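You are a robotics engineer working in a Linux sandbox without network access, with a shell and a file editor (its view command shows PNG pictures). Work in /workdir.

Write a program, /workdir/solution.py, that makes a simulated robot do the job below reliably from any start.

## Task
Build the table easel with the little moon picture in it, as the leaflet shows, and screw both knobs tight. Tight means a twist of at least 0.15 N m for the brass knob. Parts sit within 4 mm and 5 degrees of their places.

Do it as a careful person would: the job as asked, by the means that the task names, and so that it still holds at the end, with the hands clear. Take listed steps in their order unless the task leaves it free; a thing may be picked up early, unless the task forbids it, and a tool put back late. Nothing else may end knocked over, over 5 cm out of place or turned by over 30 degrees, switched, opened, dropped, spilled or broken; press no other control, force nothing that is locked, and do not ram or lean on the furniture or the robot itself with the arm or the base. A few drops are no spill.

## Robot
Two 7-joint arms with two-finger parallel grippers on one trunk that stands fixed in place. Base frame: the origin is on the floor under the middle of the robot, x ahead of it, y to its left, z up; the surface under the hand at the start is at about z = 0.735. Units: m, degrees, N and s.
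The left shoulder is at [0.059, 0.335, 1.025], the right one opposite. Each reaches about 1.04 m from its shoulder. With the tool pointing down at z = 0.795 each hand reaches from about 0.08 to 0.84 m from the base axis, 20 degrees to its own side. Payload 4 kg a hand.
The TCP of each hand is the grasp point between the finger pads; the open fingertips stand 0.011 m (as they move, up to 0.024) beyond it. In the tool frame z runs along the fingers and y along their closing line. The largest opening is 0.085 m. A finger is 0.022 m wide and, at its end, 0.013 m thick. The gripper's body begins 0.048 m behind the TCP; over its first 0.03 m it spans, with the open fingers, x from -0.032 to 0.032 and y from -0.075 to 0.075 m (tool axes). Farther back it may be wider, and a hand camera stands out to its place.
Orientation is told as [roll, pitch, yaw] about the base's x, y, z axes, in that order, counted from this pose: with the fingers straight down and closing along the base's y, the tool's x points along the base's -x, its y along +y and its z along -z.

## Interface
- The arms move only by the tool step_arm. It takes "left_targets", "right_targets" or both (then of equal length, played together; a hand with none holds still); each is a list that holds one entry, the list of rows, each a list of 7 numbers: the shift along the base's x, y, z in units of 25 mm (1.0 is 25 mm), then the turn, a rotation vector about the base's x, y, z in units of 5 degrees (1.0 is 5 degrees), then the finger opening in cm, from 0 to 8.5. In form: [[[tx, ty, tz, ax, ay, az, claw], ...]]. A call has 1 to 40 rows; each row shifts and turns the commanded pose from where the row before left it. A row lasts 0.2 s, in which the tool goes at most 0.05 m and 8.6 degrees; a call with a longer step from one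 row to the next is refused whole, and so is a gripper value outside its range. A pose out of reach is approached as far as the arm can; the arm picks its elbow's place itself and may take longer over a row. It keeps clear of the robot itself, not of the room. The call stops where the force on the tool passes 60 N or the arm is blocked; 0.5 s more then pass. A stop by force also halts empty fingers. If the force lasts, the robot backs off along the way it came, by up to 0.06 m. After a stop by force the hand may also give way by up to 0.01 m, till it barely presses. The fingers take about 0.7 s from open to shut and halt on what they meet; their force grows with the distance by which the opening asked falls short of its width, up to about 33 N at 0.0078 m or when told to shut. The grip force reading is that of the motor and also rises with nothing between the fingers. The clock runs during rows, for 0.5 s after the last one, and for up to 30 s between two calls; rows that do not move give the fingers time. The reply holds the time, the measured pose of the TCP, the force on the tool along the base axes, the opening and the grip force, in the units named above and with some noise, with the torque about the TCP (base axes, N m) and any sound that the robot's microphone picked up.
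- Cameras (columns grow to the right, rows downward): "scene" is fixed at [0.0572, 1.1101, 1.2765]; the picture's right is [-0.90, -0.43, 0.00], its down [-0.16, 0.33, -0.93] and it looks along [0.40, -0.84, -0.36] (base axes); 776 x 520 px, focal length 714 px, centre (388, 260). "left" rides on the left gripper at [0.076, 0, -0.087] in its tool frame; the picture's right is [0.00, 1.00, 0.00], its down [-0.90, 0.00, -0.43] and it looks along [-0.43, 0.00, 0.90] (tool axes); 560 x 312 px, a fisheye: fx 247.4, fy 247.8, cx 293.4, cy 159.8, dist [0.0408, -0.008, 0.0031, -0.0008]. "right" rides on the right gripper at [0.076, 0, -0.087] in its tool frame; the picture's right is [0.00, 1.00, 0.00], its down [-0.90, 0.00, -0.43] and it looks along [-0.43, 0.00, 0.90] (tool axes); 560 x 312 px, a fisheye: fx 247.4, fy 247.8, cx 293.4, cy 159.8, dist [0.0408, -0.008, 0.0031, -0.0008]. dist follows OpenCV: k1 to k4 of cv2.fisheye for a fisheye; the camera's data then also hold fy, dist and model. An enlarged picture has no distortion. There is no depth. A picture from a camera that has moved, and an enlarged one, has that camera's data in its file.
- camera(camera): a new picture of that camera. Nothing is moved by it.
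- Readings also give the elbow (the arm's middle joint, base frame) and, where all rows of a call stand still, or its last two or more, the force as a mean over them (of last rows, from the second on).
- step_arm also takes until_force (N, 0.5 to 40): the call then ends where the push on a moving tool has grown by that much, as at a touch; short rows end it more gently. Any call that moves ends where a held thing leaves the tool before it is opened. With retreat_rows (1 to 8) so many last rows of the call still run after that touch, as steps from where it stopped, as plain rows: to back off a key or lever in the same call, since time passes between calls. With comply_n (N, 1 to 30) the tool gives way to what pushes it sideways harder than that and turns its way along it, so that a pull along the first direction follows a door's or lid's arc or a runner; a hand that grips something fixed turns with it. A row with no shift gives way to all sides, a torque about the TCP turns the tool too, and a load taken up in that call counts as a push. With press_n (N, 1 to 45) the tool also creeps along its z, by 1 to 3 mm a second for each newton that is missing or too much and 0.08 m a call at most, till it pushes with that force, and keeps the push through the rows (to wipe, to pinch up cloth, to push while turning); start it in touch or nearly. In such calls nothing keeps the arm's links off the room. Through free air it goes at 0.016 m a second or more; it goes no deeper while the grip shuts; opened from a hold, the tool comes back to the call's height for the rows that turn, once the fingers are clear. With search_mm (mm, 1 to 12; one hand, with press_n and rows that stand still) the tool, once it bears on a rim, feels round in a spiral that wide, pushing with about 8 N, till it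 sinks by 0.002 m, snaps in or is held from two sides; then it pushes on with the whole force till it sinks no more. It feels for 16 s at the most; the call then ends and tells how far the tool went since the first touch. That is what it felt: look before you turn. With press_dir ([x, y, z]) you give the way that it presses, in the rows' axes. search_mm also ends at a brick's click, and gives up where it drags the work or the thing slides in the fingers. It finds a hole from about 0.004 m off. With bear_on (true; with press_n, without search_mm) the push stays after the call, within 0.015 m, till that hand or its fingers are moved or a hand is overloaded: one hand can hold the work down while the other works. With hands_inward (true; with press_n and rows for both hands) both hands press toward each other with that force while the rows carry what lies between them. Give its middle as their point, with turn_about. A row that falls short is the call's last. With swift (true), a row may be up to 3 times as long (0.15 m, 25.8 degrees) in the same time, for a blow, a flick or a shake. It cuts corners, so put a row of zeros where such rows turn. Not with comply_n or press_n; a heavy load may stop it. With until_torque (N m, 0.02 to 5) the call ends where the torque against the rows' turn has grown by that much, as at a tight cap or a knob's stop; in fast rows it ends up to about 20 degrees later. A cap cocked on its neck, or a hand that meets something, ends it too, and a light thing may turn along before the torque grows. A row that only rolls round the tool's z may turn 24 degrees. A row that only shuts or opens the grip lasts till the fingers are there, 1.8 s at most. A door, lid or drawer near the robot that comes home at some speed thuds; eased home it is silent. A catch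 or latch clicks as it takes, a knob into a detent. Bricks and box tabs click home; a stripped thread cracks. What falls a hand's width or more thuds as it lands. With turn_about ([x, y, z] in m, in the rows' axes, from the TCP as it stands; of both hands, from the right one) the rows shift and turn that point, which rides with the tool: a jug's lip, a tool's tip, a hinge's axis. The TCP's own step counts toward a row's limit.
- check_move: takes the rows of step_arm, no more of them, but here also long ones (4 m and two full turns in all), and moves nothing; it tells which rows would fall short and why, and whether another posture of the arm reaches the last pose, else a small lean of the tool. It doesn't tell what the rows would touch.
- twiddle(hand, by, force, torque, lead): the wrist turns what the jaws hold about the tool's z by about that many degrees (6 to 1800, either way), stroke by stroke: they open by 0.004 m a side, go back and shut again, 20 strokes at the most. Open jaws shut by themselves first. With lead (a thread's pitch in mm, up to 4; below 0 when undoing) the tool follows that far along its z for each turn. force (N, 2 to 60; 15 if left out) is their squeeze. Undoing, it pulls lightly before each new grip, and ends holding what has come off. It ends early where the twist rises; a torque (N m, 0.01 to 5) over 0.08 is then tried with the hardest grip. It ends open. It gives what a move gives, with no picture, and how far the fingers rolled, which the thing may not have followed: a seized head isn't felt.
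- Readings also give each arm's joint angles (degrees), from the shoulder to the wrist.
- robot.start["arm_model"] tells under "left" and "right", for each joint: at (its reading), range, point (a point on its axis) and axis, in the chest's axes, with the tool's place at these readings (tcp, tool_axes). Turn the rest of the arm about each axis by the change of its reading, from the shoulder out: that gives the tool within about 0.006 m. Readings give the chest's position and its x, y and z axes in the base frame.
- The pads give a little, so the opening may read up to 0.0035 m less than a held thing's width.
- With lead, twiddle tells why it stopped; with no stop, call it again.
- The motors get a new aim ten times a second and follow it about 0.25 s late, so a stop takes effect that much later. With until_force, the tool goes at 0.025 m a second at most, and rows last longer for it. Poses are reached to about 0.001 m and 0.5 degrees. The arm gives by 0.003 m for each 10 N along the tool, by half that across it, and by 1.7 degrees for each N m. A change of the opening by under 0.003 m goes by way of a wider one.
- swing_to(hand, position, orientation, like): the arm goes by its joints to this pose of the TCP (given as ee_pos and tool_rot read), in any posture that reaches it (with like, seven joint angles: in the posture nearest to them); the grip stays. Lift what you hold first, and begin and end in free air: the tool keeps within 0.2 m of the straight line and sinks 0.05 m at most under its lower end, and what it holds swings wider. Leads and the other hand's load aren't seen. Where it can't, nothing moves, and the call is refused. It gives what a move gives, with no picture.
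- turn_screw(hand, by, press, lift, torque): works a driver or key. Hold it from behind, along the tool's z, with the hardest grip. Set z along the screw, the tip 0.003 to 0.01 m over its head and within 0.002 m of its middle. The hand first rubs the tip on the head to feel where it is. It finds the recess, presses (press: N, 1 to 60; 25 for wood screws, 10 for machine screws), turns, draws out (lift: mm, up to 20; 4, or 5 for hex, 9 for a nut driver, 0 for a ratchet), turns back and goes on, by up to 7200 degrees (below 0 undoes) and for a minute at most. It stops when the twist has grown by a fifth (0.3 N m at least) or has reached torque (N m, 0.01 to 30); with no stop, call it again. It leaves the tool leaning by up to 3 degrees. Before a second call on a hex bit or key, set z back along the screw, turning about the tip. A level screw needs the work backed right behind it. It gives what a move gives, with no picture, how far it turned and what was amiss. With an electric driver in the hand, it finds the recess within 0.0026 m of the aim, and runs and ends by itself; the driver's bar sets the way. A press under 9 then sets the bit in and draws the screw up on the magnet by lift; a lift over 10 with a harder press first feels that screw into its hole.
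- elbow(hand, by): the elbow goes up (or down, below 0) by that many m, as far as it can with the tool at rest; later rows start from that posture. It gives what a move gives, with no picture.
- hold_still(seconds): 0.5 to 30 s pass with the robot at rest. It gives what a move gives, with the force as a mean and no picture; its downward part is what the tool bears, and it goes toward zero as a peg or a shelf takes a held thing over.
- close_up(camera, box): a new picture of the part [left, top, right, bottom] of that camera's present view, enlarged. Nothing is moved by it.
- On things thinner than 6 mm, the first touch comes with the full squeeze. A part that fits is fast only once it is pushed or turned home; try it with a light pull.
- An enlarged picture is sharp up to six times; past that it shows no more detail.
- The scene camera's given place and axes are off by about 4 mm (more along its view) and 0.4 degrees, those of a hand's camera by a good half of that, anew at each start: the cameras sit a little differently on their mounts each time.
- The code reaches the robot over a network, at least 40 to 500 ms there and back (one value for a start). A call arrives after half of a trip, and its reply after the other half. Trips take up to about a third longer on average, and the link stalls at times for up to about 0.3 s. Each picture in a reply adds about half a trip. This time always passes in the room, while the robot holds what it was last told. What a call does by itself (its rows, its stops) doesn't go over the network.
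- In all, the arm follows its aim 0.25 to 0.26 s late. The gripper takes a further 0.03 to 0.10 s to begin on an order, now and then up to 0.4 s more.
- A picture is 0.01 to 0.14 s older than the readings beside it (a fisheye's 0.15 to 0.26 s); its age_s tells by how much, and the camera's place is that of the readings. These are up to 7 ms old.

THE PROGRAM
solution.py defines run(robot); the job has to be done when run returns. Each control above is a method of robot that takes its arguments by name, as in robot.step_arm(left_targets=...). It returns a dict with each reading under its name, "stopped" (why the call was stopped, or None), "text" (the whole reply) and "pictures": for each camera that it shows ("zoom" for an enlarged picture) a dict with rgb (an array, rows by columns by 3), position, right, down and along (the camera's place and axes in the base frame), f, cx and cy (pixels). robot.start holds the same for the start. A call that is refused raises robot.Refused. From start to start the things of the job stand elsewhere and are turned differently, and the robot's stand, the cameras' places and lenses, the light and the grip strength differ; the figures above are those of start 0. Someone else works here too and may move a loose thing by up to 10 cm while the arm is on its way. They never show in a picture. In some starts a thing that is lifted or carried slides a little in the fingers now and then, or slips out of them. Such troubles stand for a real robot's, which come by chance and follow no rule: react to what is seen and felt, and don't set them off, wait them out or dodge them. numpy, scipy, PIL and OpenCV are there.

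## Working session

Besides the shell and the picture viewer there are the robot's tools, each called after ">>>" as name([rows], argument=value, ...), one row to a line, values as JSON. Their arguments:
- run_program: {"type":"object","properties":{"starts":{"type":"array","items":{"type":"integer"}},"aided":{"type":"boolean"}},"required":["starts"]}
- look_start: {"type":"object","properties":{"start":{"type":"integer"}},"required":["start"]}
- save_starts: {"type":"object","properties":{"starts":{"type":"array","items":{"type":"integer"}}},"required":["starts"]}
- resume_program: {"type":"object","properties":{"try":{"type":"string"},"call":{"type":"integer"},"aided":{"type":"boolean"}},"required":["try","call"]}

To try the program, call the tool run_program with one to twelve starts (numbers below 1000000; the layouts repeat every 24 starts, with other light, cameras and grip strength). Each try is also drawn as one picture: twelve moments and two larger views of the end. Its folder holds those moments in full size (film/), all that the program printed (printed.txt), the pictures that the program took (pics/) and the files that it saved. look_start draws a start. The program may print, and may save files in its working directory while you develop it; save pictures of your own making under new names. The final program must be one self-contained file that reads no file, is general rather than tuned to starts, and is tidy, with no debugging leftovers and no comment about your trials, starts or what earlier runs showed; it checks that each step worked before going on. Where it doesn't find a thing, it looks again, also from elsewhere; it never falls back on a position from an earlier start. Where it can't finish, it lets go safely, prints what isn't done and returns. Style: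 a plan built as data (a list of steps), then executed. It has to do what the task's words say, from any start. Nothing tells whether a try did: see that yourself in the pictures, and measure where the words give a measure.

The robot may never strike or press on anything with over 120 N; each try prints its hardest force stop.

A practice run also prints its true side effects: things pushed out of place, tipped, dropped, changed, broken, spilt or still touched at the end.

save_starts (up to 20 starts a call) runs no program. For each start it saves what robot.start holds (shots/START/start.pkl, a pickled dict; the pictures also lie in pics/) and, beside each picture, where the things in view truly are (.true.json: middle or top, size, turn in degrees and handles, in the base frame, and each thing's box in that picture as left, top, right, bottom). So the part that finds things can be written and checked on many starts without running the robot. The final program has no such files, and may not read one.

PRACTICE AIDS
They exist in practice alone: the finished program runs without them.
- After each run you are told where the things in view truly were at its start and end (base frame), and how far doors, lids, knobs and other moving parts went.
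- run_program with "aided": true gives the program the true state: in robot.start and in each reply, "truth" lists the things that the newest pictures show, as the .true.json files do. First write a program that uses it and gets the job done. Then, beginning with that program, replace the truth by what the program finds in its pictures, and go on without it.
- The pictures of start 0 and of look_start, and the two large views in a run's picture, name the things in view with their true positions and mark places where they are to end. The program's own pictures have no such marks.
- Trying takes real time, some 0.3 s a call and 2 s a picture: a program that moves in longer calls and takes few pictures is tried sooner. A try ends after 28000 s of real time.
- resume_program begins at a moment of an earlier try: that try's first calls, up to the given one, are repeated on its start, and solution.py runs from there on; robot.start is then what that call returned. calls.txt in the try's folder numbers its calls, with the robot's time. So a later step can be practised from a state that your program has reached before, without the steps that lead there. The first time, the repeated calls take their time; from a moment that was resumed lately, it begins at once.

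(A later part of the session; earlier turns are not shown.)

```bash
cd /workdir && dev/tr.sh 017_start11 193 260 220 | tail -70; cd dev; python3 - <<'E'
from rl import *
print(list(views('017_start11')))
E
```

```text
193 t369.3 R n4 p[516.7 -276.6 797.4] r[-0.1 0.2 94.1] F[-0.7 -0.7 -0.6] T[-0.03 0.01 0.0] w42.9   <mount/pick_up>
194 t376.3 R n31 p[536.7 -3.9 982.7] r[10.2 0.0 -90.9] F[-0.5 -0.6 -0.5] T[0.01 0.0 0.01] w42.9   <go/tr>
195 t377.5 R n3 p[541.1 -3.5 961.1] r[10.2 0.1 -91.0] F[0.5 0.5 -0.2] T[0.01 -0.01 0.0] w42.9   <insert/settle>
196 t380.4 L n8 p[455.7 195.5 936.5] r[66.8 13.7 -163.5] F[-0.7 0.5 -0.2] T[-0.01 -0.03 0.01] w85.6   <aim/tr>
199 t382.5 L n2 p[456.5 195.0 935.3] r[66.7 13.7 -163.5] F[0.4 0.5 0.4] T[-0.01 0.03 -0.02] w85.6   <aim/tr>
   refit base True (565.5 -4.0 734.9 | -0.0 -0.0 89.0) moved (1.3 -0.2 0.0 | -0.0 -0.0 -0.1) [0.73 0.68 0.69]
   refit mast True (570.5 -54.5 749.7 | 10.7 -0.9 -90.9) moved (0.0 0.1 -0.0 | 0.2 -0.1 0.0) [0.84 0.0 0.79]
   refit mast True (572.3 47.3 750.3 | 10.8 1.4 -91.1) moved (-0.2 0.1 0.5 | 0.1 0.8 -0.3) [0.87 0.0 0.83]
   refit top bar True (537.6 -3.8 937.1 | -10.1 -0.3 89.0) moved (-0.0 0.1 -0.0 | 0.1 -0.3 -0.1) [0.71 0.83 0.66]
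201 t384.4 R n2 p[540.3 -2.6 960.8] r[9.9 -0.4 -90.9] F[0.1 -0.3 -0.4] T[-0.01 0.0 -0.02] w42.9   <insert/settle>
202 t385.6 {until_force: 4}  R n3 p[544.3 -3.4 948.3] r[9.9 -0.4 -91.0] F[-1.3 0.0 -0.9] T[-0.01 0.04 0.02] w42.9   <insert/feel>
203 t388.2 {until_force: 3}  R n10 p[544.6 -2.6 938.9] r[9.9 -0.4 -91.0] F[0.2 0.8 -0.4] T[-0.02 -0.02 0.0] w42.9   <push_home/feel>
204 t389.6 {until_force: 8}  R n4 p[546.4 -3.1 925.1] r[9.9 -0.4 -91.0] F[1.0 -0.1 -0.6] T[-0.01 0.02 0.01] w42.9   <push_home/feel>
205 t391.8 {press_n: 10 press_dir: [0.174 -0.003 -0.985]}  R n8 p[548.7 -1.7 923.2] r[10.1 0.1 -90.9] F[-2.0 -1.1 9.5] T[0.1 0.05 0.03] w42.9   <insert/push_home>
206 t393.3 R n1 p[548.7 -1.9 923.2] r[10.1 0.1 -90.9] F[-0.2 0.8 0.6] T[0.03 0.02 0.0] w61.0   <release/set_claw>
207 t395.1 R n6 p[537.8 -3.8 976.2] r[10.2 -0.6 -90.9] F[0.0 0.2 -0.8] T[0.01 0.0 0.02] w61.0   <insert/release>
   refit top bar True (542.8 -6.1 899.5 | -8.2 0.3 89.6) moved (-2.5 2.3 0.2 | 1.8 0.2 0.6) [0.93]
209 t397.6 L n8 p[495.8 332.4 1067.0] r[9.4 20.1 -177.4] F[-0.2 0.1 0.2] T[0.01 0.0 0.04] w85.6   <go/tr>
      base (565.5 -4.0 734.9 | -0.0 -0.0 89.0)  
      picture (578.8 -3.5 798.2 | -11.1 -0.1 89.0) placed 
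      picture holder (747.2 279.3 735.0 | 0.0 -0.0 -68.0)  
      ledge (565.4 -4.0 784.4 | -10.0 -0.0 89.0) placed 
      top bar (545.1 -3.7 899.7 | -10.0 -0.0 89.0) placed 
      mast (570.5 -54.5 749.7 | 10.7 -0.9 -90.9) placed 
      mast (572.3 47.3 750.3 | 10.8 1.4 -91.1) placed 
      knob (667.9 95.6 735.0 | -0.0 0.0 119.9)  
      knob (647.0 235.9 735.0 | -0.0 -0.0 2.6)  
== 8 screw the first knob tight call 209 cpu5
210 t400.9 R n13 p[495.4 -328.8 1067.7] r[-9.1 20.0 177.5] F[0.0 0.0 -0.1] T[0.0 0.05 -0.03] w61.0   <go/tr>
211 t402.1 R n1 p[495.6 -328.3 1067.8] r[-9.0 20.0 177.6] F[-0.4 0.1 0.0] T[0.0 -0.01 -0.01] w85.3   <park/set_claw>
214 t405.4 L n7 p[618.9 236.1 908.3] r[0.1 1.6 -179.9] F[-1.3 -0.3 0.4] T[0.02 0.03 -0.01] w85.6   <aim/tr>
   refit knob True (646.6 236.4 735.0 | 0.0 0.0 2.8) moved (-0.4 0.5 -0.0 | 0.0 0.0 0.2) [0.94]
216 t407.1 L n4 p[646.3 236.1 818.3] r[0.1 -0.2 -177.2] F[0.3 0.1 -0.5] T[-0.02 -0.03 0.0] w85.6   <go/tr>
   refit knob True (646.2 236.1 735.0 | -0.0 0.0 2.8) moved (-0.3 -0.2 -0.0 | -0.0 0.0 -0.0) [0.92]
218 t408.7 L n1 p[646.2 236.1 818.7] r[0.1 -0.1 -177.2] F[0.4 0.5 0.0] T[0.04 0.02 0.0] w43.3   <pick_up/set_claw>
219 t409.9 L n3 p[645.4 235.6 795.4] r[0.1 -0.1 -177.2] F[-0.6 0.1 -1.1] T[-0.03 0.01 -0.06] w43.3   <pick_up/settle>
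220 t412.1 {until_force: 6}  L n8 p[646.7 236.9 760.5] r[0.1 -0.1 -177.2] F[0.6 0.2 -0.5] T[0.0 -0.01 0.0] w43.3   <pick_up/feel>
221 t413.9 L n1 p[646.7 236.9 760.8] r[0.1 -0.1 -177.2] F[0.1 -0.1 -0.7] T[0.01 0.0 0.0] w26.1   <pick_up/set_claw>
222 t415.3 L n4 p[645.8 236.5 801.3] r[0.1 -0.1 -177.2] F[0.4 -0.7 -0.5] T[-0.01 0.02 0.0] w26.1   <mount/pick_up>
223 t419.4 L n17 p[526.7 -54.5 986.4] r[0.0 10.4 179.1] F[0.3 -0.2 -0.8] T[-0.03 0.0 -0.03] w26.1   <go/tr>
224 t420.6 L n3 p[530.4 -51.1 965.1] r[0.1 9.7 179.1] F[-0.2 -0.8 -0.5] T[-0.01 0.01 0.0] w26.1   <insert/settle>
225 t421.6 L n2 p[531.1 -50.5 965.1] r[0.1 9.7 179.1] F[0.8 0.9 -0.5] T[0.01 0.01 -0.01] w26.1   <insert/settle>
226 t422.6 L n2 p[532.2 -50.2 964.4] r[-0.3 10.0 179.0] F[-0.6 0.9 -1.2] T[0.0 0.01 0.01] w26.1   <insert/settle>
227 t423.6 L n2 p[532.1 -50.2 964.5] r[-0.3 10.0 179.0] F[0.2 -0.4 0.6] T[0.0 -0.01 0.01] w26.1   <insert/settle>
228 t426.9 R n9 p[605.8 -198.0 968.8] r[-57.4 -20.9 -174.5] F[-0.4 -1.2 -0.1] T[0.01 0.02 0.0] w85.3   <aim/tr>
231 t431.6 R n14 p[458.7 -163.5 995.6] r[-0.1 -53.4 60.1] F[0.2 1.2 0.6] T[-0.03 -0.03 0.0] w85.3   <aim/tr>
   refit base False (565.5 -4.0 734.9 | -0.0 -0.0 89.0) moved (0.0 0.0 0.0 | 0.0 0.0 0.0) [0.57 0.23 0.53]
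!! TROUBLE the base is no longer where it was mount/insert/measure
      base (565.5 -4.0 734.9 | -0.0 -0.0 89.0)  lost
      picture (578.8 -3.5 798.2 | -11.1 -0.1 89.0) placed 
      picture holder (747.2 279.3 735.0 | 0.0 -0.0 -68.0)  
      ledge (565.4 -4.0 784.4 | -10.0 -0.0 89.0) placed 
      top bar (545.1 -3.7 899.7 | -10.0 -0.0 89.0) placed 
      mast (570.5 -54.5 749.7 | 10.7 -0.9 -90.9) placed 
      mast (572.3 47.3 750.3 | 10.8 1.4 -91.1) placed 
      knob (667.9 95.6 735.0 | -0.0 0.0 119.9)  
      knob (535.9 -50.5 938.7 | 0.3 -10.0 -1.0)  
END t 431.6 calls 232 cpu 8.33156036
[183, 184, 186, 188, 197, 198, 200, 208, 212, 213, 215, 217, 229, 230, 232]
```

```bash
cd /workdir/dev; export OMP_NUM_THREADS=1; python3 show.py 017_start11 208 229 230 232; python3 - <<'E'
from rl import *
for n,t in records('017_start11','truth'):
    if n in (197,208,229): print(n,[(x['name'][6:],np.round(np.array(x['centre'])*1e3,1).tolist(),x['yaw']) for x in t if 'easel' in x['name'] or 'moon' in x['name']])
E
```

```text
208 left (560, 560, 3) px/mm 1.7  base 0.72 pict 0.54 ledg 0.74 top  0.93 mast 0.31 mast 0.77 knob 0.53
229 right (560, 560, 3) px/mm 1.8  base 0.65 pict 0.57 ledg 0.61 top  0.50 mast 0.27 knob 0.20
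230 left (560, 560, 3) px/mm 3.3  top  0.29 mast 0.04 knob 0.88
232 right (560, 560, 3) px/mm 1.8  base 0.70 pict 0.77 ledg 0.57 top  0.27 mast 0.42 mast 0.64 knob 0.54
197 [('base', [550.0, -3.0, 761.0], 89.0), ('mast', [554.0, -53.0, 839.0], 179.0), ('mast', [556.0, 47.0, 839.0], 179.0), ('ledge', [571.0, -3.0, 795.0], 89.0), ('top bar', [544.0, -4.0, 947.0], 89.0), (' moon picture', [568.0, -3.0, 853.0], 89.0)]
208 [('base', [550.0, -3.0, 761.0], 89.0), ('mast', [554.0, -53.0, 839.0], 179.0), ('mast', [556.0, 47.0, 839.0], 179.0), ('ledge', [571.0, -3.0, 795.0], 89.0), ('top bar', [549.0, -3.0, 909.0], 90.0), (' moon picture', [568.0, -3.0, 853.0], 89.0)]
229 [('base', [550.0, -3.0, 761.0], 89.0), ('mast', [554.0, -53.0, 839.0], 179.0), ('mast', [556.0, 47.0, 839.0], 179.0), ('ledge', [571.0, -3.0, 795.0], 89.0), ('top bar', [549.0, -3.0, 909.0], 90.0), (' moon picture', [568.0, -3.0, 853.0], 89.0)]
```

View /tmp/m.png

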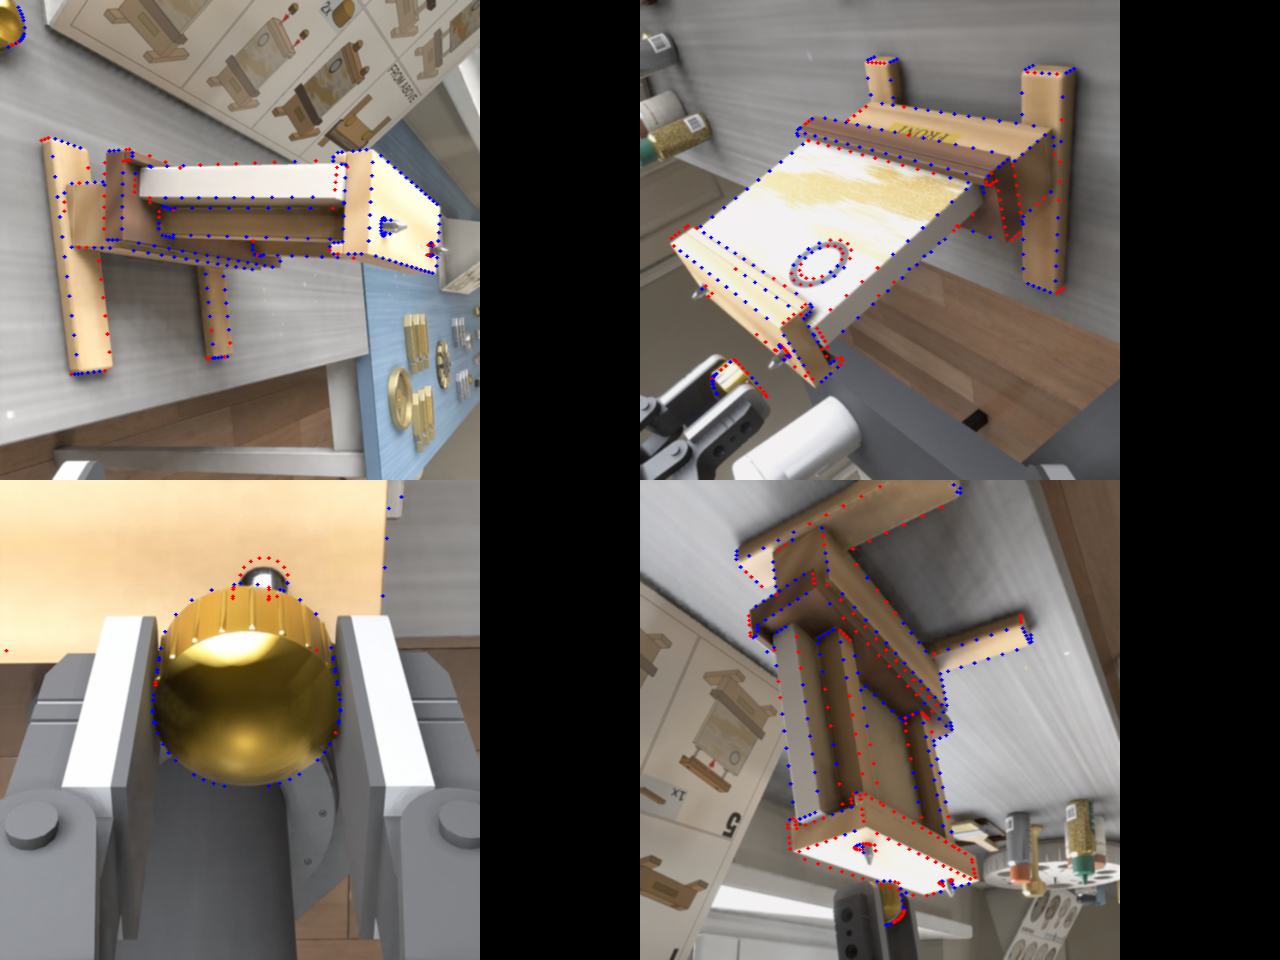

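```bash
cd /workdir && python3 - <<'E'
p='src/40_workplace.py'; s=open(p).read()
s=s.replace('''        pose = best_fit(self.whole(part), guesses, views, self.screens(part),
                        spread=spread, pivot=pivot, windows=windows)''','''        pose = best_fit(self.whole(part), guesses, views, self.screens(part), 1.5 if self.mounted(part) else 0.8,
                        spread=spread, pivot=pivot, windows=windows)''')
open(p,'w').write(s)
p='src/60_steps.py'; s=open(p).read()
a=s.index("def aligned("); b=s.index("def insert(")
s=s[:a]+s[b:]
s=s.replace('''    for mast in work.all(MAST):
        if mast.place is not None:
            work.refit(mast, views, (0.2, 0.2, 0.5, 0.7, 0.7, 0.7), mast.pose @ shift(z=SOCKET_DEPTH / 2), windows=FINE)
''','')
s=s.replace("return aligned(work, fitting, place, base.pose @ in_base) @ shift(*offset)","return base.pose @ in_base @ shift(*offset)")
s=s.replace("Fitting = namedtuple('Fitting', 'shape places turns way entry rise fasten')","Fitting = namedtuple('Fitting', 'shape places settling turns way entry rise fasten')\nSAG = shift(z=-SOCKET_DEPTH / 2) @ spin(X, -0.65) @ shift(z=SOCKET_DEPTH / 2)")
a=s.index("FITTINGS = ("); b=s.index("def mount(")
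s=s[:a]+'''FITTINGS = (
    Fitting(MAST, [shift(x, 0, -SOCKET_DEPTH) for x in MAST_X], SAG, (0, 90, 180, 270),
            [(0, 0, 0.075), (0, 0, 0.048)], SOCKET_DEPTH, 0.04, push_home),
    Fitting(LEDGE, [shift(y=0.0008)], np.eye(4), [0], [(0, 0, 0.175), (0, 0, 0.157)], SHOULDER, 0.04, push_home),
    Fitting(PICTURE, [SAG @ shift(0, -0.015, PLATE)], shift(y=0.0005), [0],
            [(0, -0.03, 0.04), (0, -0.005, 0.02)], 0.006, 0.045, push_home),
    Fitting(BAR, [SAG @ shift(z=SHOULDER - 0.006)], shift(y=0.0008), [0],
            [(0, 0, 0.06), (0, 0, 0.038)], STUD_LENGTH, 0.04, push_home),
    Fitting(KNOB, [SAG @ shift(x, 0, SHOULDER + PLATE) for x in MAST_X], np.eye(4), ALL_ROUND,
            [(0, 0, 0.045), (0, 0, 0.022)], STUD_LENGTH - PLATE, 0.04, screw_on),
)


'''+s[b:]
s=s.replace('''        print(f'the {part.shape.name} is not plain to see in its place')
    part.pose = base.pose @ in_base
''','''        print(f'the {part.shape.name} is not plain to see in its place')
    part.local = SEAT @ fitting.settling @ inverse(SEAT) @ in_base
''')
open(p,'w').write(s)
E
./build.sh dev "_RESUME=('/workdir/runs/017_start11',209)" "_LAST=9" "def _FIX(w):
    for p, f in ((w.one(PICTURE), PICTURES), (w.one(BAR), BARS), *[(m, MASTS) for m in w.all(MAST)]): p.local = SEAT @ f.settling @ p.place"
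```

```text
(no output)
```

>>> resume_program(try="017_start11", call=209, aided=true)

```text
start 11: the program ran to its end; ended at 538 s after 35 calls; force stops 0; side effects: none; picture: runs/018_start11/film.png
truly, at the start (base frame, m): easel base middle [0.549, -0.004, 0.761], turned 88.0 degrees; easel mast middle [0.573, 0.15, 0.742], turned -87.0 degrees; easel mast middle [0.603, 0.188, 0.742], turned -92.0 degrees; easel ledge middle [0.578, -0.129, 0.744], turned -4.0 degrees; easel top bar middle [0.517, -0.276, 0.744], turned -86.0 degrees; little moon picture middle [0.748, 0.28, 0.798], turned -69.0 degrees; brass knob middle [0.647, 0.237, 0.744], turned 35.0 degrees; brass knob middle [0.668, 0.096, 0.744], turned -11.0 degrees; leaflet middle [0.777, -0.15, 0.868], turned -90.0 degrees; sealed gold glitter bottle middle [0.53, 0.46, 0.793], turned -90.0 degrees
truly, at the end (base frame, m): easel base middle [0.55, -0.014, 0.761], turned 98.0 degrees; easel mast middle [0.562, -0.064, 0.839], turned -172.0 degrees; easel mast middle [0.548, 0.036, 0.839], turned -172.0 degrees; easel ledge middle [0.571, -0.011, 0.794], turned 98.0 degrees; easel top bar middle [0.549, -0.015, 0.909], turned 98.0 degrees; little moon picture middle [0.568, -0.012, 0.853], turned 98.0 degrees; brass knob middle [0.544, -0.067, 0.931], turned 172.0 degrees; brass knob middle [0.668, 0.096, 0.744], turned -11.0 degrees; leaflet middle [0.777, -0.15, 0.868], turned -90.0 degrees; round mirror bezel middle [0.37, -0.585, 0.742], turned 90.0 degrees
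screw the first knob tight
0.0852
left_grip_force: 0.1
left_joint angles: [52.5, 32.4, -2.6, 95.4, 52.8, 41.1, 10.5]
left_elbow: [0.2017, 0.1551, 1.3815]
right_ee_pos: [0.4577, -0.1627, 0.9946]
right_tool_rot: [0.2, -53.3, 59.8]
right_ft_force: [-0.5, -0.4, -0.2]
right_mean force: [-0.01, 0.21, 0.04]
right_wrist_torque: [0.0, 0.04, 0.0]
right_gripper_width: 0.0851
right_grip_force: 0.1
right_joint angles: [-17.2, 13.3, -8.4, 131.2, -79.9, 47.7, -46.4]
right_elbow: [0.1499, -0.365, 1.4336]
chest position: [-0.0, -0.0, 1.0247]
chest axes: [[1.0, 0.0, 0.0], [0.0, 1.0, 0.0], [0.0, 0.0, 1.0]]
fingers rolled: 150.0
strokes: 4
.7, 94.2, 52.9, 42.8, 22.8]
left_elbow: [0.2108, 0.1589, 1.3766]
right_ee_pos: [0.4574, -0.1625, 0.9944]
right_tool_rot: [0.0, -53.3, 60.0]
right_ft_force: [-2.3, 0.6, -1.5]
right_mean force: [-1.6, 0.62, -0.97]
right_wrist_torque: [-0.07, -0.08, 0.05]
right_gripper_width: 0.0851
right_grip_force: 0.5
right_joint angles: [-17.1, 13.3, -8.4, 131.2, -80.0, 47.6, -46.2]
right_elbow: [0.15, -0.3649, 1.4329]
chest position: [-0.0, -0.0, 1.0247]
chest axes: [[1.0, 0.0, 0.0], [0.0, 1.0, 0.0], [0.0, 0.0, 1.0]]
fingers rolled: 11.0
strokes: 2
stopped: the twist at the wrist rose to the torque asked for
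, -14.2, 76.4, 45.8, 61.9, 59.7]
left_elbow: [0.2508, 0.1409, 1.3506]
right_ee_pos: [0.4573, -0.1625, 0.9946]
right_tool_rot: [0.2, -53.3, 59.8]
right_ft_force: [-0.7, 0.6, 0.3]
right_mean force: [-1.26, 1.02, 0.38]
right_wrist_torque: [0.01, 0.0, 0.03]
right_gripper_width: 0.0851
right_grip_force: 0.1
right_joint angles: [-17.1, 13.3, -8.4, 131.2, -79.9, 47.7, -46.4]
right_elbow: [0.15, -0.3649, 1.4329]
chest position: [-0.0, -0.0, 1.0247]
chest axes: [[1.0, 0.0, 0.0], [0.0, 1.0, 0.0], [0.0, 0.0, 1.0]]
fingers rolled: 2.0
strokes: 2
stopped: the twist at the wrist rose to the torque asked for
the knob is not plain to see in its place
```

```bash
cd /workdir && dev/tr.sh 018_start11 223 260 520 | tail -70; cat runs/018_start11/printed.txt | head -5; ls runs/018_start11
```

```text
223 t419.2 L n17 p[526.7 -56.5 986.7] r[0.2 10.7 179.1] F[-0.6 0.2 -0.2] T[-0.04 -0.01 -0.01] w26.0   <go/tr>
224 t420.4 L n3 p[529.8 -51.8 965.0] r[0.2 10.7 179.1] F[-0.4 -0.1 -0.4] T[0.0 -0.01 0.0] w26.0   <insert/settle>
225 t421.4 L n2 p[530.8 -53.0 964.8] r[-0.6 10.6 179.0] F[-1.5 -0.5 -1.0] T[0.03 0.0 -0.04] w26.0   <insert/settle>
226 t422.5 L n2 p[530.7 -52.9 964.8] r[-0.6 10.6 179.0] F[-0.4 -1.1 -0.5] T[-0.01 0.03 0.01] w26.0   <insert/settle>
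227 t423.5 L n2 p[531.2 -52.3 963.9] r[0.2 10.7 179.1] F[-0.4 -0.2 -0.7] T[0.0 -0.03 0.02] w26.0   <insert/settle>
228 t426.5 R n9 p[530.9 -214.8 951.9] r[-63.6 -3.9 175.4] F[-0.5 0.3 0.2] T[0.01 0.03 0.0] w85.1   <aim/tr>
231 t431.7 R n14 p[457.5 -162.6 994.6] r[0.2 -53.3 59.7] F[-0.2 0.2 -0.4] T[0.03 -0.01 -0.04] w85.1   <aim/tr>
   refit base True (565.9 -4.1 734.8 | -0.0 -0.0 89.0) moved (-0.1 -0.4 -0.2 | 0.0 0.0 -0.0) [0.62 0.39 0.62]
   refit knob True (535.2 -52.8 943.4 | -1.2 16.4 -0.7) moved (0.6 -0.4 5.1 | -1.0 27.1 0.3) [0.2 0.88 0.12]
233 t434.6 L n8 p[522.9 -51.7 955.2] r[-1.5 37.6 178.1] F[0.5 0.3 0.0] T[0.01 0.0 -0.01] w26.0   <insert/settle>
234 t435.6 L n2 p[522.9 -51.7 955.2] r[-1.5 37.6 178.1] F[0.4 0.0 -0.6] T[0.0 0.03 0.03] w26.0   <insert/settle>
235 t436.6 L n2 p[523.2 -53.1 954.9] r[-1.5 37.6 178.1] F[0.2 -0.6 -0.7] T[-0.02 0.02 -0.01] w26.0   <insert/settle>
236 t437.6 {until_force: 4}  L n2 p[524.7 -53.0 946.0] r[-1.5 37.6 178.1] F[-0.1 -0.4 -1.4] T[-0.01 0.03 -0.02] w26.0   <insert/feel>
237 t439.2 {until_force: 3}  L n19 p[524.5 -53.2 945.7] r[-1.5 37.6 178.1] F[-0.5 -0.5 0.1] T[-0.01 -0.03 -0.01] w26.0 STOP[row 5 (left hand): touch]  <screw_on/feel>
238 t499.5 twiddle {hand: left by: 1800 force: 20 torque: 0.2 lead: 1.0}  L n0 p[526.1 -52.7 943.8] r[-37.3 -8.0 80.1] F[-0.1 -0.3 -0.7] T[0.01 0.02 0.0] w85.2  [fingers rolled: 150.0 strokes: 4] <insert/screw_on>
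239 t511.6 twiddle {hand: left by: 1800 force: 20 torque: 0.2 lead: 1.0}  L n0 p[527.8 -53.7 944.8] r[-34.6 -14.7 70.5] F[0.9 -1.1 1.9] T[-0.05 0.27 0.2] w42.2 STOP[the twist at the wrist rose to the torque asked for] [fingers rolled: 11.0 strokes: 2] <insert/screw_on>
240 t530.5 twiddle {hand: left by: 1800 force: 20 torque: 0.2 lead: 1.0}  L n0 p[543.0 -66.0 955.1] r[-16.1 -28.2 47.0] F[1.8 -1.5 -0.1] T[0.07 0.03 0.23] w63.5 STOP[the twist at the wrist rose to the torque asked for] [fingers rolled: 2.0 strokes: 2] <insert/screw_on>
241 t531.8 L n1 p[542.7 -66.2 954.9] r[-16.3 -28.0 47.2] F[2.6 0.2 -0.6] T[0.03 0.1 0.16] w33.8   <release/set_claw>
242 t533.4 L n5 p[511.5 -74.5 1007.5] r[-16.5 -28.1 47.0] F[0.5 0.7 -1.0] T[0.01 0.03 0.01] w33.8   <insert/release>
   refit knob False (539.8 -53.7 916.9 | 0.0 -10.7 -1.0) moved (0.0 0.0 0.0 | 0.0 0.0 0.0) [0.12]
244 t537.9 R n18 p[496.4 -330.5 1067.4] r[-9.1 19.8 177.5] F[0.5 -0.1 0.2] T[-0.01 0.01 -0.01] w85.1   <go/tr>
      base (565.9 -4.1 734.8 | -0.0 -0.0 89.0)  
      picture (577.7 -4.3 798.7 | -10.7 -0.0 89.0) placed 
      picture holder (747.2 279.3 735.0 | 0.0 -0.0 -68.0)  
      ledge (565.9 -4.1 784.3 | -10.0 -0.0 89.0) placed 
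      top bar (543.2 -3.7 899.1 | -10.7 -0.0 89.0) placed 
      mast (571.3 -54.2 749.8 | -10.7 -0.0 89.0) placed 
      mast (573.0 45.7 749.8 | -10.7 -0.0 89.0) placed 
      knob (667.9 95.6 735.0 | -0.0 0.0 119.9)  
      knob (539.8 -53.7 916.9 | 0.0 -10.7 -1.0) placed 
END t 537.9 calls 244 cpu 5.220545428
screw the first knob tight
0.0852
left_grip_force: 0.1
left_joint angles: [52.5, 32.4, -2.6, 95.4, 52.8, 41.1, 10.5]
left_elbow: [0.2017, 0.1551, 1.3815]
calls.txt
cp209.pkl
film
film.png
fits.pkl
pics
printed.txt
solution.py
trace.txt
truth.pkl
views.pkl
```

View /workdir/runs/018_start11/film.png

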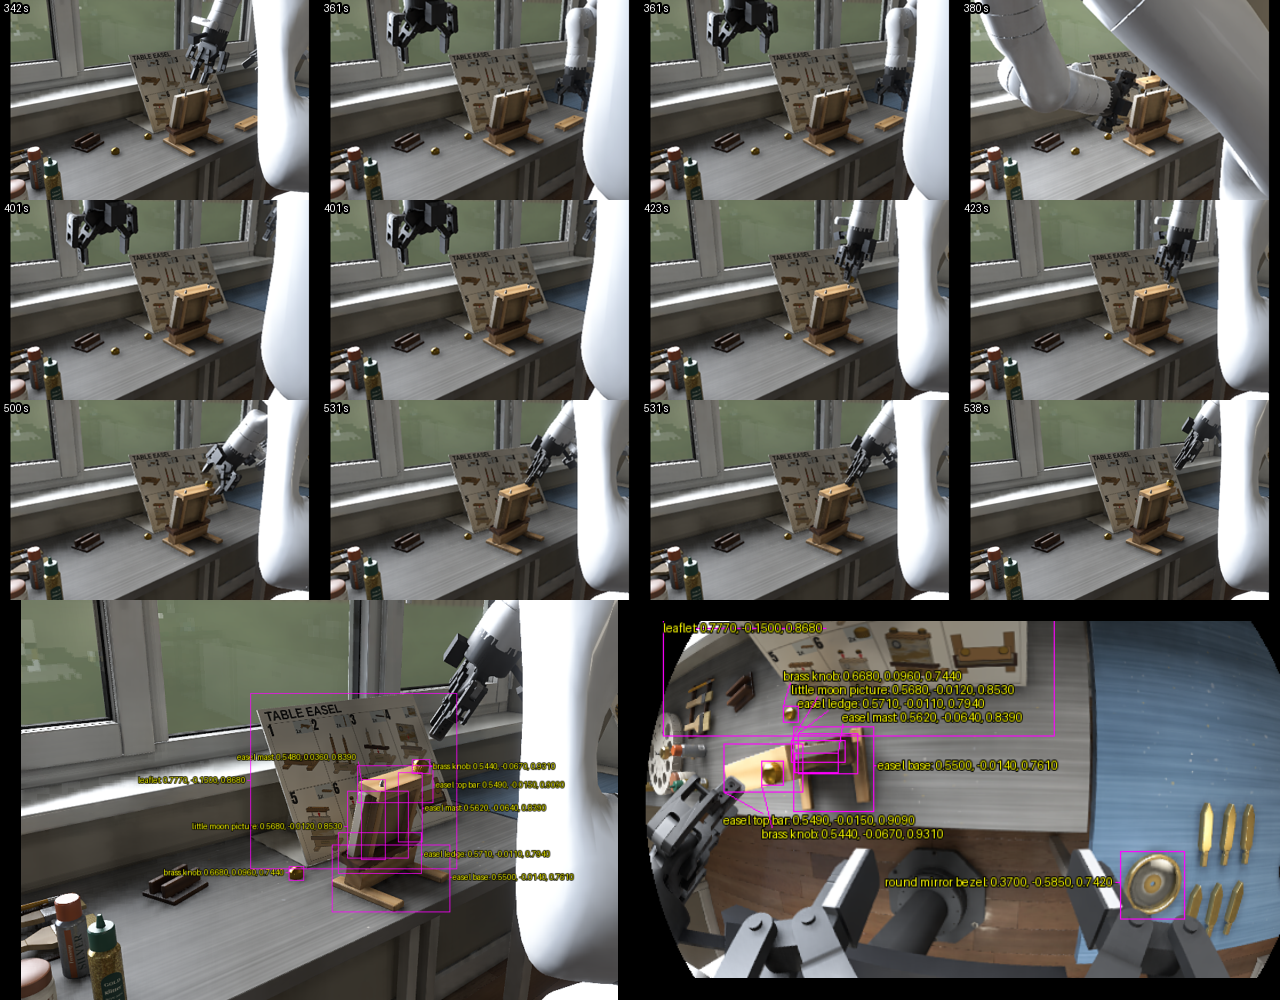

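```bash
cd /workdir && python3 - <<'E'
p='src/60_steps.py'; s=open(p).read()
s=s.replace('''    if not work.refit(part, views, IN_HAND, arm.pose, SLIPS, COARSE[2:]):''','''    if part.shape is KNOB:
        work.refit(part, views, (2, 0.4, 0.5, 0.02, 0.02, 0.02), arm.pose, windows=FINE)
    elif not work.refit(part, views, IN_HAND, arm.pose, SLIPS, COARSE[2:]):''')
a=s.index("def screw_on("); b=s.index("FITTINGS = (")
s=s[:a]+'''def screw_on(work, move, tool_over, entry):
    arm = move.arm
    work.park(work.other(arm))
    work.feel(arm, tool_over(0), 3, pace=0.0007)
    work.gripped.pop(arm)
    for _ in range(4):
        print(work.order(arm, 'twiddle', hand=arm.name, by=720, force=20, torque=0.2, lead=1.0)['text'].split('chest axes')[1][50:])
        work.picture(arm, [work.held(arm)])
    arm.claw = 0.0


'''+s[b:]
open(p,'w').write(s)
E
./build.sh dev "_RESUME=('/workdir/runs/017_start11',209)" "_LAST=9" "def _FIX(w):
    for p, f in ((w.one(PICTURE), PICTURES), (w.one(BAR), BARS), *[(m, MASTS) for m in w.all(MAST)]): p.local = SEAT @ f.settling @ p.place"
```

```text
(no output)
```

>>> resume_program(try="017_start11", call=209, aided=true)

```text
start 11: the program ran to its end; ended at 633 s after 38 calls; force stops 0; side effects: none; picture: runs/019_start11/film.png
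truly, at the start (base frame, m): easel base middle [0.549, -0.004, 0.761], turned 88.0 degrees; easel mast middle [0.573, 0.15, 0.742], turned -87.0 degrees; easel mast middle [0.603, 0.188, 0.742], turned -92.0 degrees; easel ledge middle [0.578, -0.129, 0.744], turned -4.0 degrees; easel top bar middle [0.517, -0.276, 0.744], turned -86.0 degrees; little moon picture middle [0.748, 0.28, 0.798], turned -69.0 degrees; brass knob middle [0.647, 0.237, 0.744], turned 35.0 degrees; brass knob middle [0.668, 0.096, 0.744], turned -11.0 degrees; leaflet middle [0.777, -0.15, 0.868], turned -90.0 degrees; sealed gold glitter bottle middle [0.53, 0.46, 0.793], turned -90.0 degrees
truly, at the end (base frame, m): easel base middle [0.557, -0.001, 0.761], turned 78.0 degrees; easel mast middle [0.552, -0.051, 0.839], turned 168.0 degrees; easel mast middle [0.573, 0.047, 0.839], turned 168.0 degrees; easel ledge middle [0.579, -0.005, 0.795], turned 78.0 degrees; easel top bar middle [0.556, -0.001, 0.909], turned 78.0 degrees; little moon picture middle [0.575, -0.005, 0.853], turned 78.0 degrees; brass knob middle [0.536, -0.047, 0.926], turned 9.0 degrees; brass knob middle [0.668, 0.096, 0.744], turned -11.0 degrees; leaflet middle [0.777, -0.15, 0.868], turned -90.0 degrees; round mirror bezel middle [0.37, -0.585, 0.742], turned 90.0 degrees
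screw the first knob tight
0]]
fingers rolled: 720.0
strokes: 5
0]]
fingers rolled: 720.0
strokes: 5
0]]
fingers rolled: 720.0
strokes: 5
0]]
fingers rolled: 28.0
strokes: 2
stopped: the twist at the wrist rose to the torque asked for
the knob is not plain to see in its place
```

```bash
cd /workdir && dev/tr.sh 019_start11 228 260 420 | head -30; cd dev;  python3 - <<'E'
from rl import *
for n,t in records('019_start11','truth'):
    if n>228: print(n,[(x['name'][6:],np.round(np.array(x['centre'])*1e3,1).tolist(),x['yaw']) for x in t if 'knob' in x['name'] or 'bar' in x['name']])
E
```

```text
228 t426.0 R n9 p[605.8 -197.9 968.8] r[-57.5 -21.2 -174.4] F[0.7 -0.6 0.4] T[-0.01 -0.03 0.01] w85.1   <aim/tr>
231 t431.0 R n14 p[458.5 -163.8 996.0] r[0.1 -53.4 60.0] F[0.0 -0.2 0.2] T[-0.02 0.0 -0.03] w85.1   <aim/tr>
   refit base True (566.5 -4.1 734.8 | -0.0 0.0 89.0) moved (-0.1 -1.0 -0.1 | 0.0 0.0 -0.0) [0.65 0.65 0.59]
   refit knob True (537.0 -54.1 939.6 | -0.1 -10.6 -1.0) moved (1.5 -0.3 -0.1 | -0.0 0.0 0.0) [0.17 0.89 0.28]
233 t432.4 L n2 p[530.8 -53.0 964.5] r[0.1 10.6 179.0] F[0.9 -1.4 -0.6] T[-0.02 0.0 0.03] w26.1   <insert/settle>
234 t433.4 {until_force: 4}  L n2 p[532.4 -53.0 954.4] r[0.1 10.6 179.0] F[0.0 -0.3 -0.6] T[0.01 0.0 -0.01] w26.1   <insert/feel>
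235 t437.8 R n18 p[497.8 -330.5 1068.4] r[-9.1 20.0 177.8] F[-0.2 -0.8 0.1] T[0.0 0.0 -0.01] w85.1   <go/tr>
236 t441.3 {until_force: 3}  L n19 p[533.0 -53.4 947.5] r[0.1 10.6 179.0] F[-0.2 0.5 -0.1] T[0.03 -0.01 -0.01] w26.1 STOP[row 15 (left hand): touch]  <screw_on/feel>
237 t490.1 twiddle {hand: left by: 720 force: 20 torque: 0.2 lead: 1.0}  L n0 p[534.4 -52.3 946.2] r[-0.4 -10.5 -1.4] F[0.6 -0.2 -0.5] T[0.0 -0.03 -0.02] w39.0  [fingers rolled: 720.0 strokes: 5] <insert/screw_on>
239 t548.1 twiddle {hand: left by: 720 force: 20 torque: 0.2 lead: 1.0}  L n0 p[536.2 -51.6 945.7] r[-0.9 -10.7 -2.1] F[0.0 0.4 -0.2] T[0.0 0.04 -0.03] w39.4  [fingers rolled: 720.0 strokes: 5] <insert/screw_on>
241 t608.1 twiddle {hand: left by: 720 force: 20 torque: 0.2 lead: 1.0}  L n0 p[535.1 -49.5 944.3] r[-0.8 -10.8 -2.3] F[-0.6 -0.7 0.0] T[0.05 -0.03 0.01] w38.2  [fingers rolled: 720.0 strokes: 5] <insert/screw_on>
243 t630.1 twiddle {hand: left by: 720 force: 20 torque: 0.2 lead: 1.0}  L n0 p[534.2 -49.9 945.0] r[-5.6 9.1 140.5] F[-0.3 0.1 0.5] T[-0.02 0.01 0.02] w38.2 STOP[the twist at the wrist rose to the torque asked for] [fingers rolled: 28.0 strokes: 2] <insert/screw_on>
245 t631.3 L n1 p[534.2 -49.9 945.1] r[-5.6 9.1 140.5] F[0.2 -0.3 0.4] T[0.03 0.0 0.0] w43.7   <release/set_claw>
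246 t632.9 L n5 p[522.2 -49.7 1005.2] r[-5.6 9.1 140.5] F[0.1 0.3 1.0] T[-0.02 -0.04 0.02] w43.7   <insert/release>
   refit knob False (540.4 -53.6 917.0 | -0.0 -10.7 -1.0) moved (0.0 0.0 0.0 | 0.0 0.0 0.0) [0.04]
      base (566.5 -4.1 734.8 | -0.0 0.0 89.0)  
      picture (578.3 -4.3 798.8 | -10.7 0.0 89.0) placed 
      picture holder (747.2 279.3 735.0 | 0.0 -0.0 -68.0)  
      ledge (566.5 -4.1 784.3 | -10.0 0.0 89.0) placed 
      top bar (543.8 -3.7 899.1 | -10.7 0.0 89.0) placed 
      mast (571.9 -54.2 749.9 | -10.7 0.0 89.0) placed 
      mast (573.6 45.8 749.9 | -10.7 0.0 89.0) placed 
      knob (667.9 95.6 735.0 | -0.0 0.0 119.9)  
      knob (540.4 -53.6 917.0 | -0.0 -10.7 -1.0) placed 
END t 632.9 calls 247 cpu 4.913744672
229 [('top bar', [549.0, -3.0, 909.0], 90.0), ('knob', [536.0, -54.0, 949.0], 32.0), ('knob', [668.0, 96.0, 744.0], -11.0)]
230 [('top bar', [549.0, -3.0, 909.0], 90.0), ('knob', [536.0, -54.0, 949.0], 32.0), ('knob', [668.0, 96.0, 744.0], -11.0)]
232 [('top bar', [549.0, -3.0, 909.0], 90.0), ('knob', [536.0, -54.0, 949.0], 32.0), ('knob', [668.0, 96.0, 744.0], -11.0)]
238 [('top bar', [548.0, -3.0, 909.0], 89.0), ('knob', [537.0, -52.0, 930.0], 35.0), ('knob', [668.0, 96.0, 744.0], -11.0)]
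240 [('top bar', [548.0, -3.0, 909.0], 89.0), ('knob', [537.0, -52.0, 928.0], 44.0), ('knob', [668.0, 96.0, 744.0], -11.0)]
242 [('top bar', [548.0, -2.0, 909.0], 89.0), ('knob', [537.0, -51.0, 926.0], 47.0), ('knob', [668.0, 96.0, 744.0], -11.0)]
244 [('top bar', [556.0, -1.0, 909.0], 78.0), ('knob', [536.0, -47.0, 926.0], 9.0), ('knob', [668.0, 96.0, 744.0], -11.0)]
247 [('top bar', [556.0, -1.0, 909.0], 78.0), ('knob', [536.0, -47.0, 926.0], 9.0), ('knob', [668.0, 96.0, 744.0], -11.0)]
```

```bash
cd /workdir && python3 - <<'E'
p='dev/tail.py'; s=open(p).read()
s=s.replace("    PLAN[:] = steps[first:_LAST]\n","""    PLAN[:] = steps[first:_LAST]
    if _EXP:
        def exp(work):
            r = work.robot.hold_still(seconds=0.5)
            for a in work.arms: a.read(r); a.aim = a.pose; a.claw = min(OPEN, a.width)
            _EXP(work)
        PLAN[:] = [Step('experiment', exp, ())]
""")
s+="_EXP = None\n"
open(p,'w').write(s)
E
./build.sh dev "_RESUME=('/workdir/runs/019_start11',209)" "def _EXP(w):
    a = w.arms[0]
    w.drive(a, [a.aim @ spin(Z, -20*k) for k in range(1, 8)])
    w.set_claw(a, 0.0)
    def tq(): return round(float(a.torque @ a.pose[:3,2]),3), round(float(a.force @ a.pose[:3,2]),1), round(swing_twist(a.pose)[1],1), (a.pose[:3,3]*1e3).round(1).tolist(), round(a.joints[6],1)
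    w.drive(a, [a.aim], rest=7, press_n=10); print(tq())
    for k in range(14):
        st = w.drive(a, [a.aim @ spin(Z, 2.5*k) for k in range(1, 3)], rest=3, press_n=10)
        t = w.robot.close_up(camera='left', box=[200,60,380,240])['truth']
        print(tq(), st, [(x['name'][6:], x['centre'], x['yaw']) for x in t if 'bar' in x['name'] or 'knob' in x['name'] and x['centre'][2]>.8])
        if abs(tq()[0]) > 0.42: break
    print(w.robot.hold_still(seconds=1)['text'][:600])
    w.set_claw(a, 0.04)
"
```

```text
(no output)
```

>>> resume_program(try="019_start11", call=33, aided=true)

```text
start 11: the program ran to its end; ended at 107 s after 34 calls; force stops 0; side effects: none; picture: runs/020_start11/film.png
truly, at the start (base frame, m): easel base middle [0.549, -0.004, 0.761], turned 88.0 degrees; easel mast middle [0.573, 0.15, 0.742], turned -87.0 degrees; easel mast middle [0.603, 0.188, 0.742], turned -92.0 degrees; easel ledge middle [0.578, -0.129, 0.744], turned -4.0 degrees; easel top bar middle [0.517, -0.276, 0.744], turned -86.0 degrees; little moon picture middle [0.748, 0.28, 0.798], turned -69.0 degrees; brass knob middle [0.647, 0.237, 0.744], turned 35.0 degrees; brass knob middle [0.668, 0.096, 0.744], turned -11.0 degrees; leaflet middle [0.777, -0.15, 0.868], turned -90.0 degrees; sealed gold glitter bottle middle [0.53, 0.46, 0.793], turned -90.0 degrees
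truly, at the end (base frame, m): easel base middle [0.55, -0.004, 0.761], turned 88.0 degrees; easel mast middle [0.573, 0.15, 0.742], turned -87.0 degrees; easel mast middle [0.603, 0.188, 0.742], turned -92.0 degrees; easel ledge middle [0.578, -0.129, 0.744], turned -4.0 degrees; easel top bar middle [0.517, -0.276, 0.744], turned -86.0 degrees; little moon picture middle [0.748, 0.28, 0.798], turned -69.0 degrees; brass knob middle [0.647, 0.237, 0.744], turned 35.0 degrees; brass knob middle [0.668, 0.096, 0.744], turned -11.0 degrees; leaflet middle [0.777, -0.15, 0.868], turned -90.0 degrees; picture holder middle [0.748, 0.28, 0.75], turned -69.0 degrees; round mirror bezel middle [0.37, -0.585, 0.742], turned 90.0 degrees
experiment
(0.025, -0.2, np.float64(-1.6), [537.4, -38.1, 873.5], np.float64(-174.9))
(0.015, -0.9, np.float64(-6.6), [541.5, -36.5, 853.0], np.float64(-169.6)) None [('top bar', [0.517, -0.276, 0.744], -86.0)]
(-0.038, -0.1, np.float64(-11.6), [545.2, -36.4, 832.6], np.float64(-164.7)) None [('top bar', [0.517, -0.276, 0.744], -86.0)]
(-0.011, 1.0, np.float64(-16.4), [549.0, -34.3, 811.7], np.float64(-159.8)) None [('top bar', [0.517, -0.276, 0.744], -86.0)]
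(-0.012, -10.6, np.float64(-21.5), [550.9, -34.2, 806.4], np.float64(-154.7)) None [('top bar', [0.517, -0.276, 0.744], -86.0)]
(-0.054, -9.5, np.float64(-26.3), [551.7, -33.8, 806.7], np.float64(-149.8)) None [('top bar', [0.517, -0.276, 0.744], -86.0)]
(0.012, -10.5, np.float64(-31.2), [552.5, -33.5, 806.7], np.float64(-144.5)) None [('top bar', [0.517, -0.276, 0.744], -86.0)]
(-0.091, -9.6, np.float64(-36.2), [553.5, -33.2, 806.9], np.float64(-139.7)) None [('top bar', [0.517, -0.276, 0.744], -86.0)]
(-0.082, -9.6, np.float64(-41.0), [554.1, -33.0, 807.1], np.float64(-134.8)) None [('top bar', [0.517, -0.276, 0.744], -86.0)]
(-0.085, -10.4, np.float64(-46.1), [554.4, -32.9, 807.2], np.float64(-129.6)) None [('top bar', [0.517, -0.276, 0.744], -86.0)]
(-0.133, -9.9, np.float64(-51.2), [554.7, -33.0, 807.3], np.float64(-124.6)) None [('top bar', [0.517, -0.276, 0.744], -86.0)]
(-0.095, -9.6, np.float64(-56.3), [555.1, -33.2, 807.4], np.float64(-119.6)) None [('top bar', [0.517, -0.276, 0.744], -86.0)]
(-0.091, -10.3, np.float64(-61.4), [555.0, -33.4, 807.5], np.float64(-114.6)) None [('top bar', [0.517, -0.276, 0.744], -86.0)]
(-0.056, -10.5, np.float64(-66.3), [554.7, -33.9, 807.5], np.float64(-109.7)) None [('top bar', [0.517, -0.276, 0.744], -86.0)]
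(-0.046, -9.9, np.float64(-71.2), [554.7, -33.9, 807.4], np.float64(-104.7)) None [('top bar', [0.517, -0.276, 0.744], -86.0)]
clock: 104.8
left_ee_pos: [0.5546, -0.0339, 0.8074]
left_tool_rot: [12.1, -0.8, -71.3]
left_ft_force: [4.8, 0.1, 11.0]
left_mean force: [4.51, -0.6, 10.86]
left_wrist_torque: [-0.13, -0.16, 0.04]
left_gripper_width: 0.0
left_grip_force: 25.4
left_joint angles: [73.5, 90.5, 109.3, 77.9, -92.3, 96.8, -104.7]
left_elbow: [0.1926, -0.0693, 1.0149]
right_ee_pos: [0.4963, -0.3296, 1.0683]
right_tool_rot: [-9.0, 19.8, 177.5]
right_ft_force: [-0.4, 0.5, -0.4]
right_mean force: [0.02, -0.01, 0.21]
right_wrist_torque: [-0.02, 0.0, 0.0]
right_gripper_width: 0.0851
right_grip_force: 0.0
right_joint angles
```

```bash
cd /workdir && tail -12 runs/019_start11/calls.txt
```

```text
236 441.3 s step_arm
237 490.1 s twiddle
238 490.2 s close_up
239 548.1 s twiddle
240 548.2 s close_up
241 608.1 s twiddle
242 608.2 s close_up
243 630.1 s twiddle
244 630.2 s close_up
245 631.3 s step_arm
246 632.9 s step_arm
247 633.1 s close_up
```

>>> resume_program(try="019_start11", call=242, aided=true)

```text
start 11: the program ran to its end; ended at 642 s after 34 calls; force stops 0; side effects: none; picture: runs/021_start11/film.png
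truly, at the start (base frame, m): easel base middle [0.549, -0.004, 0.761], turned 88.0 degrees; easel mast middle [0.573, 0.15, 0.742], turned -87.0 degrees; easel mast middle [0.603, 0.188, 0.742], turned -92.0 degrees; easel ledge middle [0.578, -0.129, 0.744], turned -4.0 degrees; easel top bar middle [0.517, -0.276, 0.744], turned -86.0 degrees; little moon picture middle [0.748, 0.28, 0.798], turned -69.0 degrees; brass knob middle [0.647, 0.237, 0.744], turned 35.0 degrees; brass knob middle [0.668, 0.096, 0.744], turned -11.0 degrees; leaflet middle [0.777, -0.15, 0.868], turned -90.0 degrees; sealed gold glitter bottle middle [0.53, 0.46, 0.793], turned -90.0 degrees
truly, at the end (base frame, m): easel base middle [0.55, -0.003, 0.761], turned 88.0 degrees; easel mast middle [0.553, -0.053, 0.839], turned 177.0 degrees; easel mast middle [0.557, 0.047, 0.839], turned 177.0 degrees; easel ledge middle [0.571, -0.004, 0.795], turned 87.0 degrees; easel top bar middle [0.55, -0.003, 0.909], turned 87.0 degrees; little moon picture middle [0.569, -0.004, 0.853], turned 87.0 degrees; brass knob middle [0.537, -0.052, 0.926], turned -3.0 degrees; brass knob middle [0.668, 0.096, 0.744], turned -11.0 degrees; leaflet middle [0.777, -0.15, 0.868], turned -90.0 degrees; round mirror bezel middle [0.37, -0.585, 0.742], turned 90.0 degrees; picture holder middle [0.748, 0.28, 0.75], turned -69.0 degrees
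 942.6], np.float64(42.0)) None [('top bar', [0.55, -0.003, 0.91], 87.0), ('knob', [0.538, -0.053, 0.926], 34.0)]
(-0.038, -8.7, np.float64(119.4), [535.4, -53.5, 942.6], np.float64(46.3)) None [('top bar', [0.55, -0.004, 0.91], 87.0), ('knob', [0.538, -0.053, 0.926], 30.0)]
(-0.14, -10.3, np.float64(114.4), [535.3, -53.7, 942.5], np.float64(50.6)) None [('top bar', [0.551, -0.004, 0.91], 86.0), ('knob', [0.538, -0.053, 0.926], 25.0)]
(-0.134, -9.8, np.float64(109.4), [535.7, -53.6, 942.0], np.float64(54.8)) None [('top bar', [0.551, -0.004, 0.91], 86.0), ('knob', [0.538, -0.053, 0.926], 22.0)]
(-0.059, -9.0, np.float64(104.2), [535.7, -53.5, 941.3], np.float64(59.4)) None [('top bar', [0.551, -0.004, 0.91], 86.0), ('knob', [0.538, -0.053, 0.926], 23.0)]
(-0.033, -9.4, np.float64(99.4), [535.7, -53.3, 940.9], np.float64(63.6)) None [('top bar', [0.551, -0.004, 0.91], 86.0), ('knob', [0.538, -0.053, 0.926], 22.0)]
(-0.046, -10.3, np.float64(94.5), [535.6, -53.4, 940.8], np.float64(67.7)) None [('top bar', [0.551, -0.004, 0.91], 86.0), ('knob', [0.538, -0.053, 0.926], 18.0)]
(-0.101, -10.1, np.float64(89.5), [535.6, -53.4, 940.7], np.float64(72.0)) None [('top bar', [0.552, -0.004, 0.91], 86.0), ('knob', [0.538, -0.053, 0.926], 13.0)]
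(-0.102, -9.8, np.float64(84.4), [535.7, -53.5, 940.7], np.float64(76.2)) None [('top bar', [0.552, -0.004, 0.91], 86.0), ('knob', [0.539, -0.053, 0.926], 8.0)]
(-0.111, -8.9, np.float64(79.4), [535.2, -53.4, 940.6], np.float64(80.6)) None [('top bar', [0.552, -0.004, 0.91], 86.0), ('knob', [0.538, -0.053, 0.926], 3.0)]
(-0.13, -8.9, np.float64(74.4), [535.2, -53.5, 940.5], np.float64(84.7)) None [('top bar', [0.552, -0.004, 0.91], 86.0), ('knob', [0.538, -0.053, 0.926], -1.0)]
(-0.243, -10.0, np.float64(69.8), [535.2, -53.6, 940.5], np.float64(88.8)) None [('top bar', [0.552, -0.004, 0.91], 85.0), ('knob', [0.538, -0.053, 0.926], -5.0)]
clock: 640.7
left_ee_pos: [0.5353, -0.0536, 0.9405]
left_tool_rot: [-10.5, -2.7, 69.9]
left_ft_force: [-3.6, -1.1, 7.9]
left_mean force: [-3.72, -1.15, 8.55]
left_wrist_torque: [0.0, 0.23, 0.33]
left_gripper_width: 0.0254
left_grip_force: 31.4
left_joint angles: [64.5, 44.3, 45.3, 71.5, -27.8, 65.7, 88.8]
left_elbow: [0.196, 0.0661, 1.3246]
right_ee_pos: [0.4973, -0.3307, 1.0691]
right_tool_rot: [-9.1, 19.9, 177.4]
right_ft_force: [0.3, -0.5, 0.2]
right_mean force: [0.19, 0.02, -0.07]
right_wrist_torque: [0.0, 0.0, 0.01]
right_gripper_width: 0.0851
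right_grip_force: 0.1
right_joint angles: [-1
```

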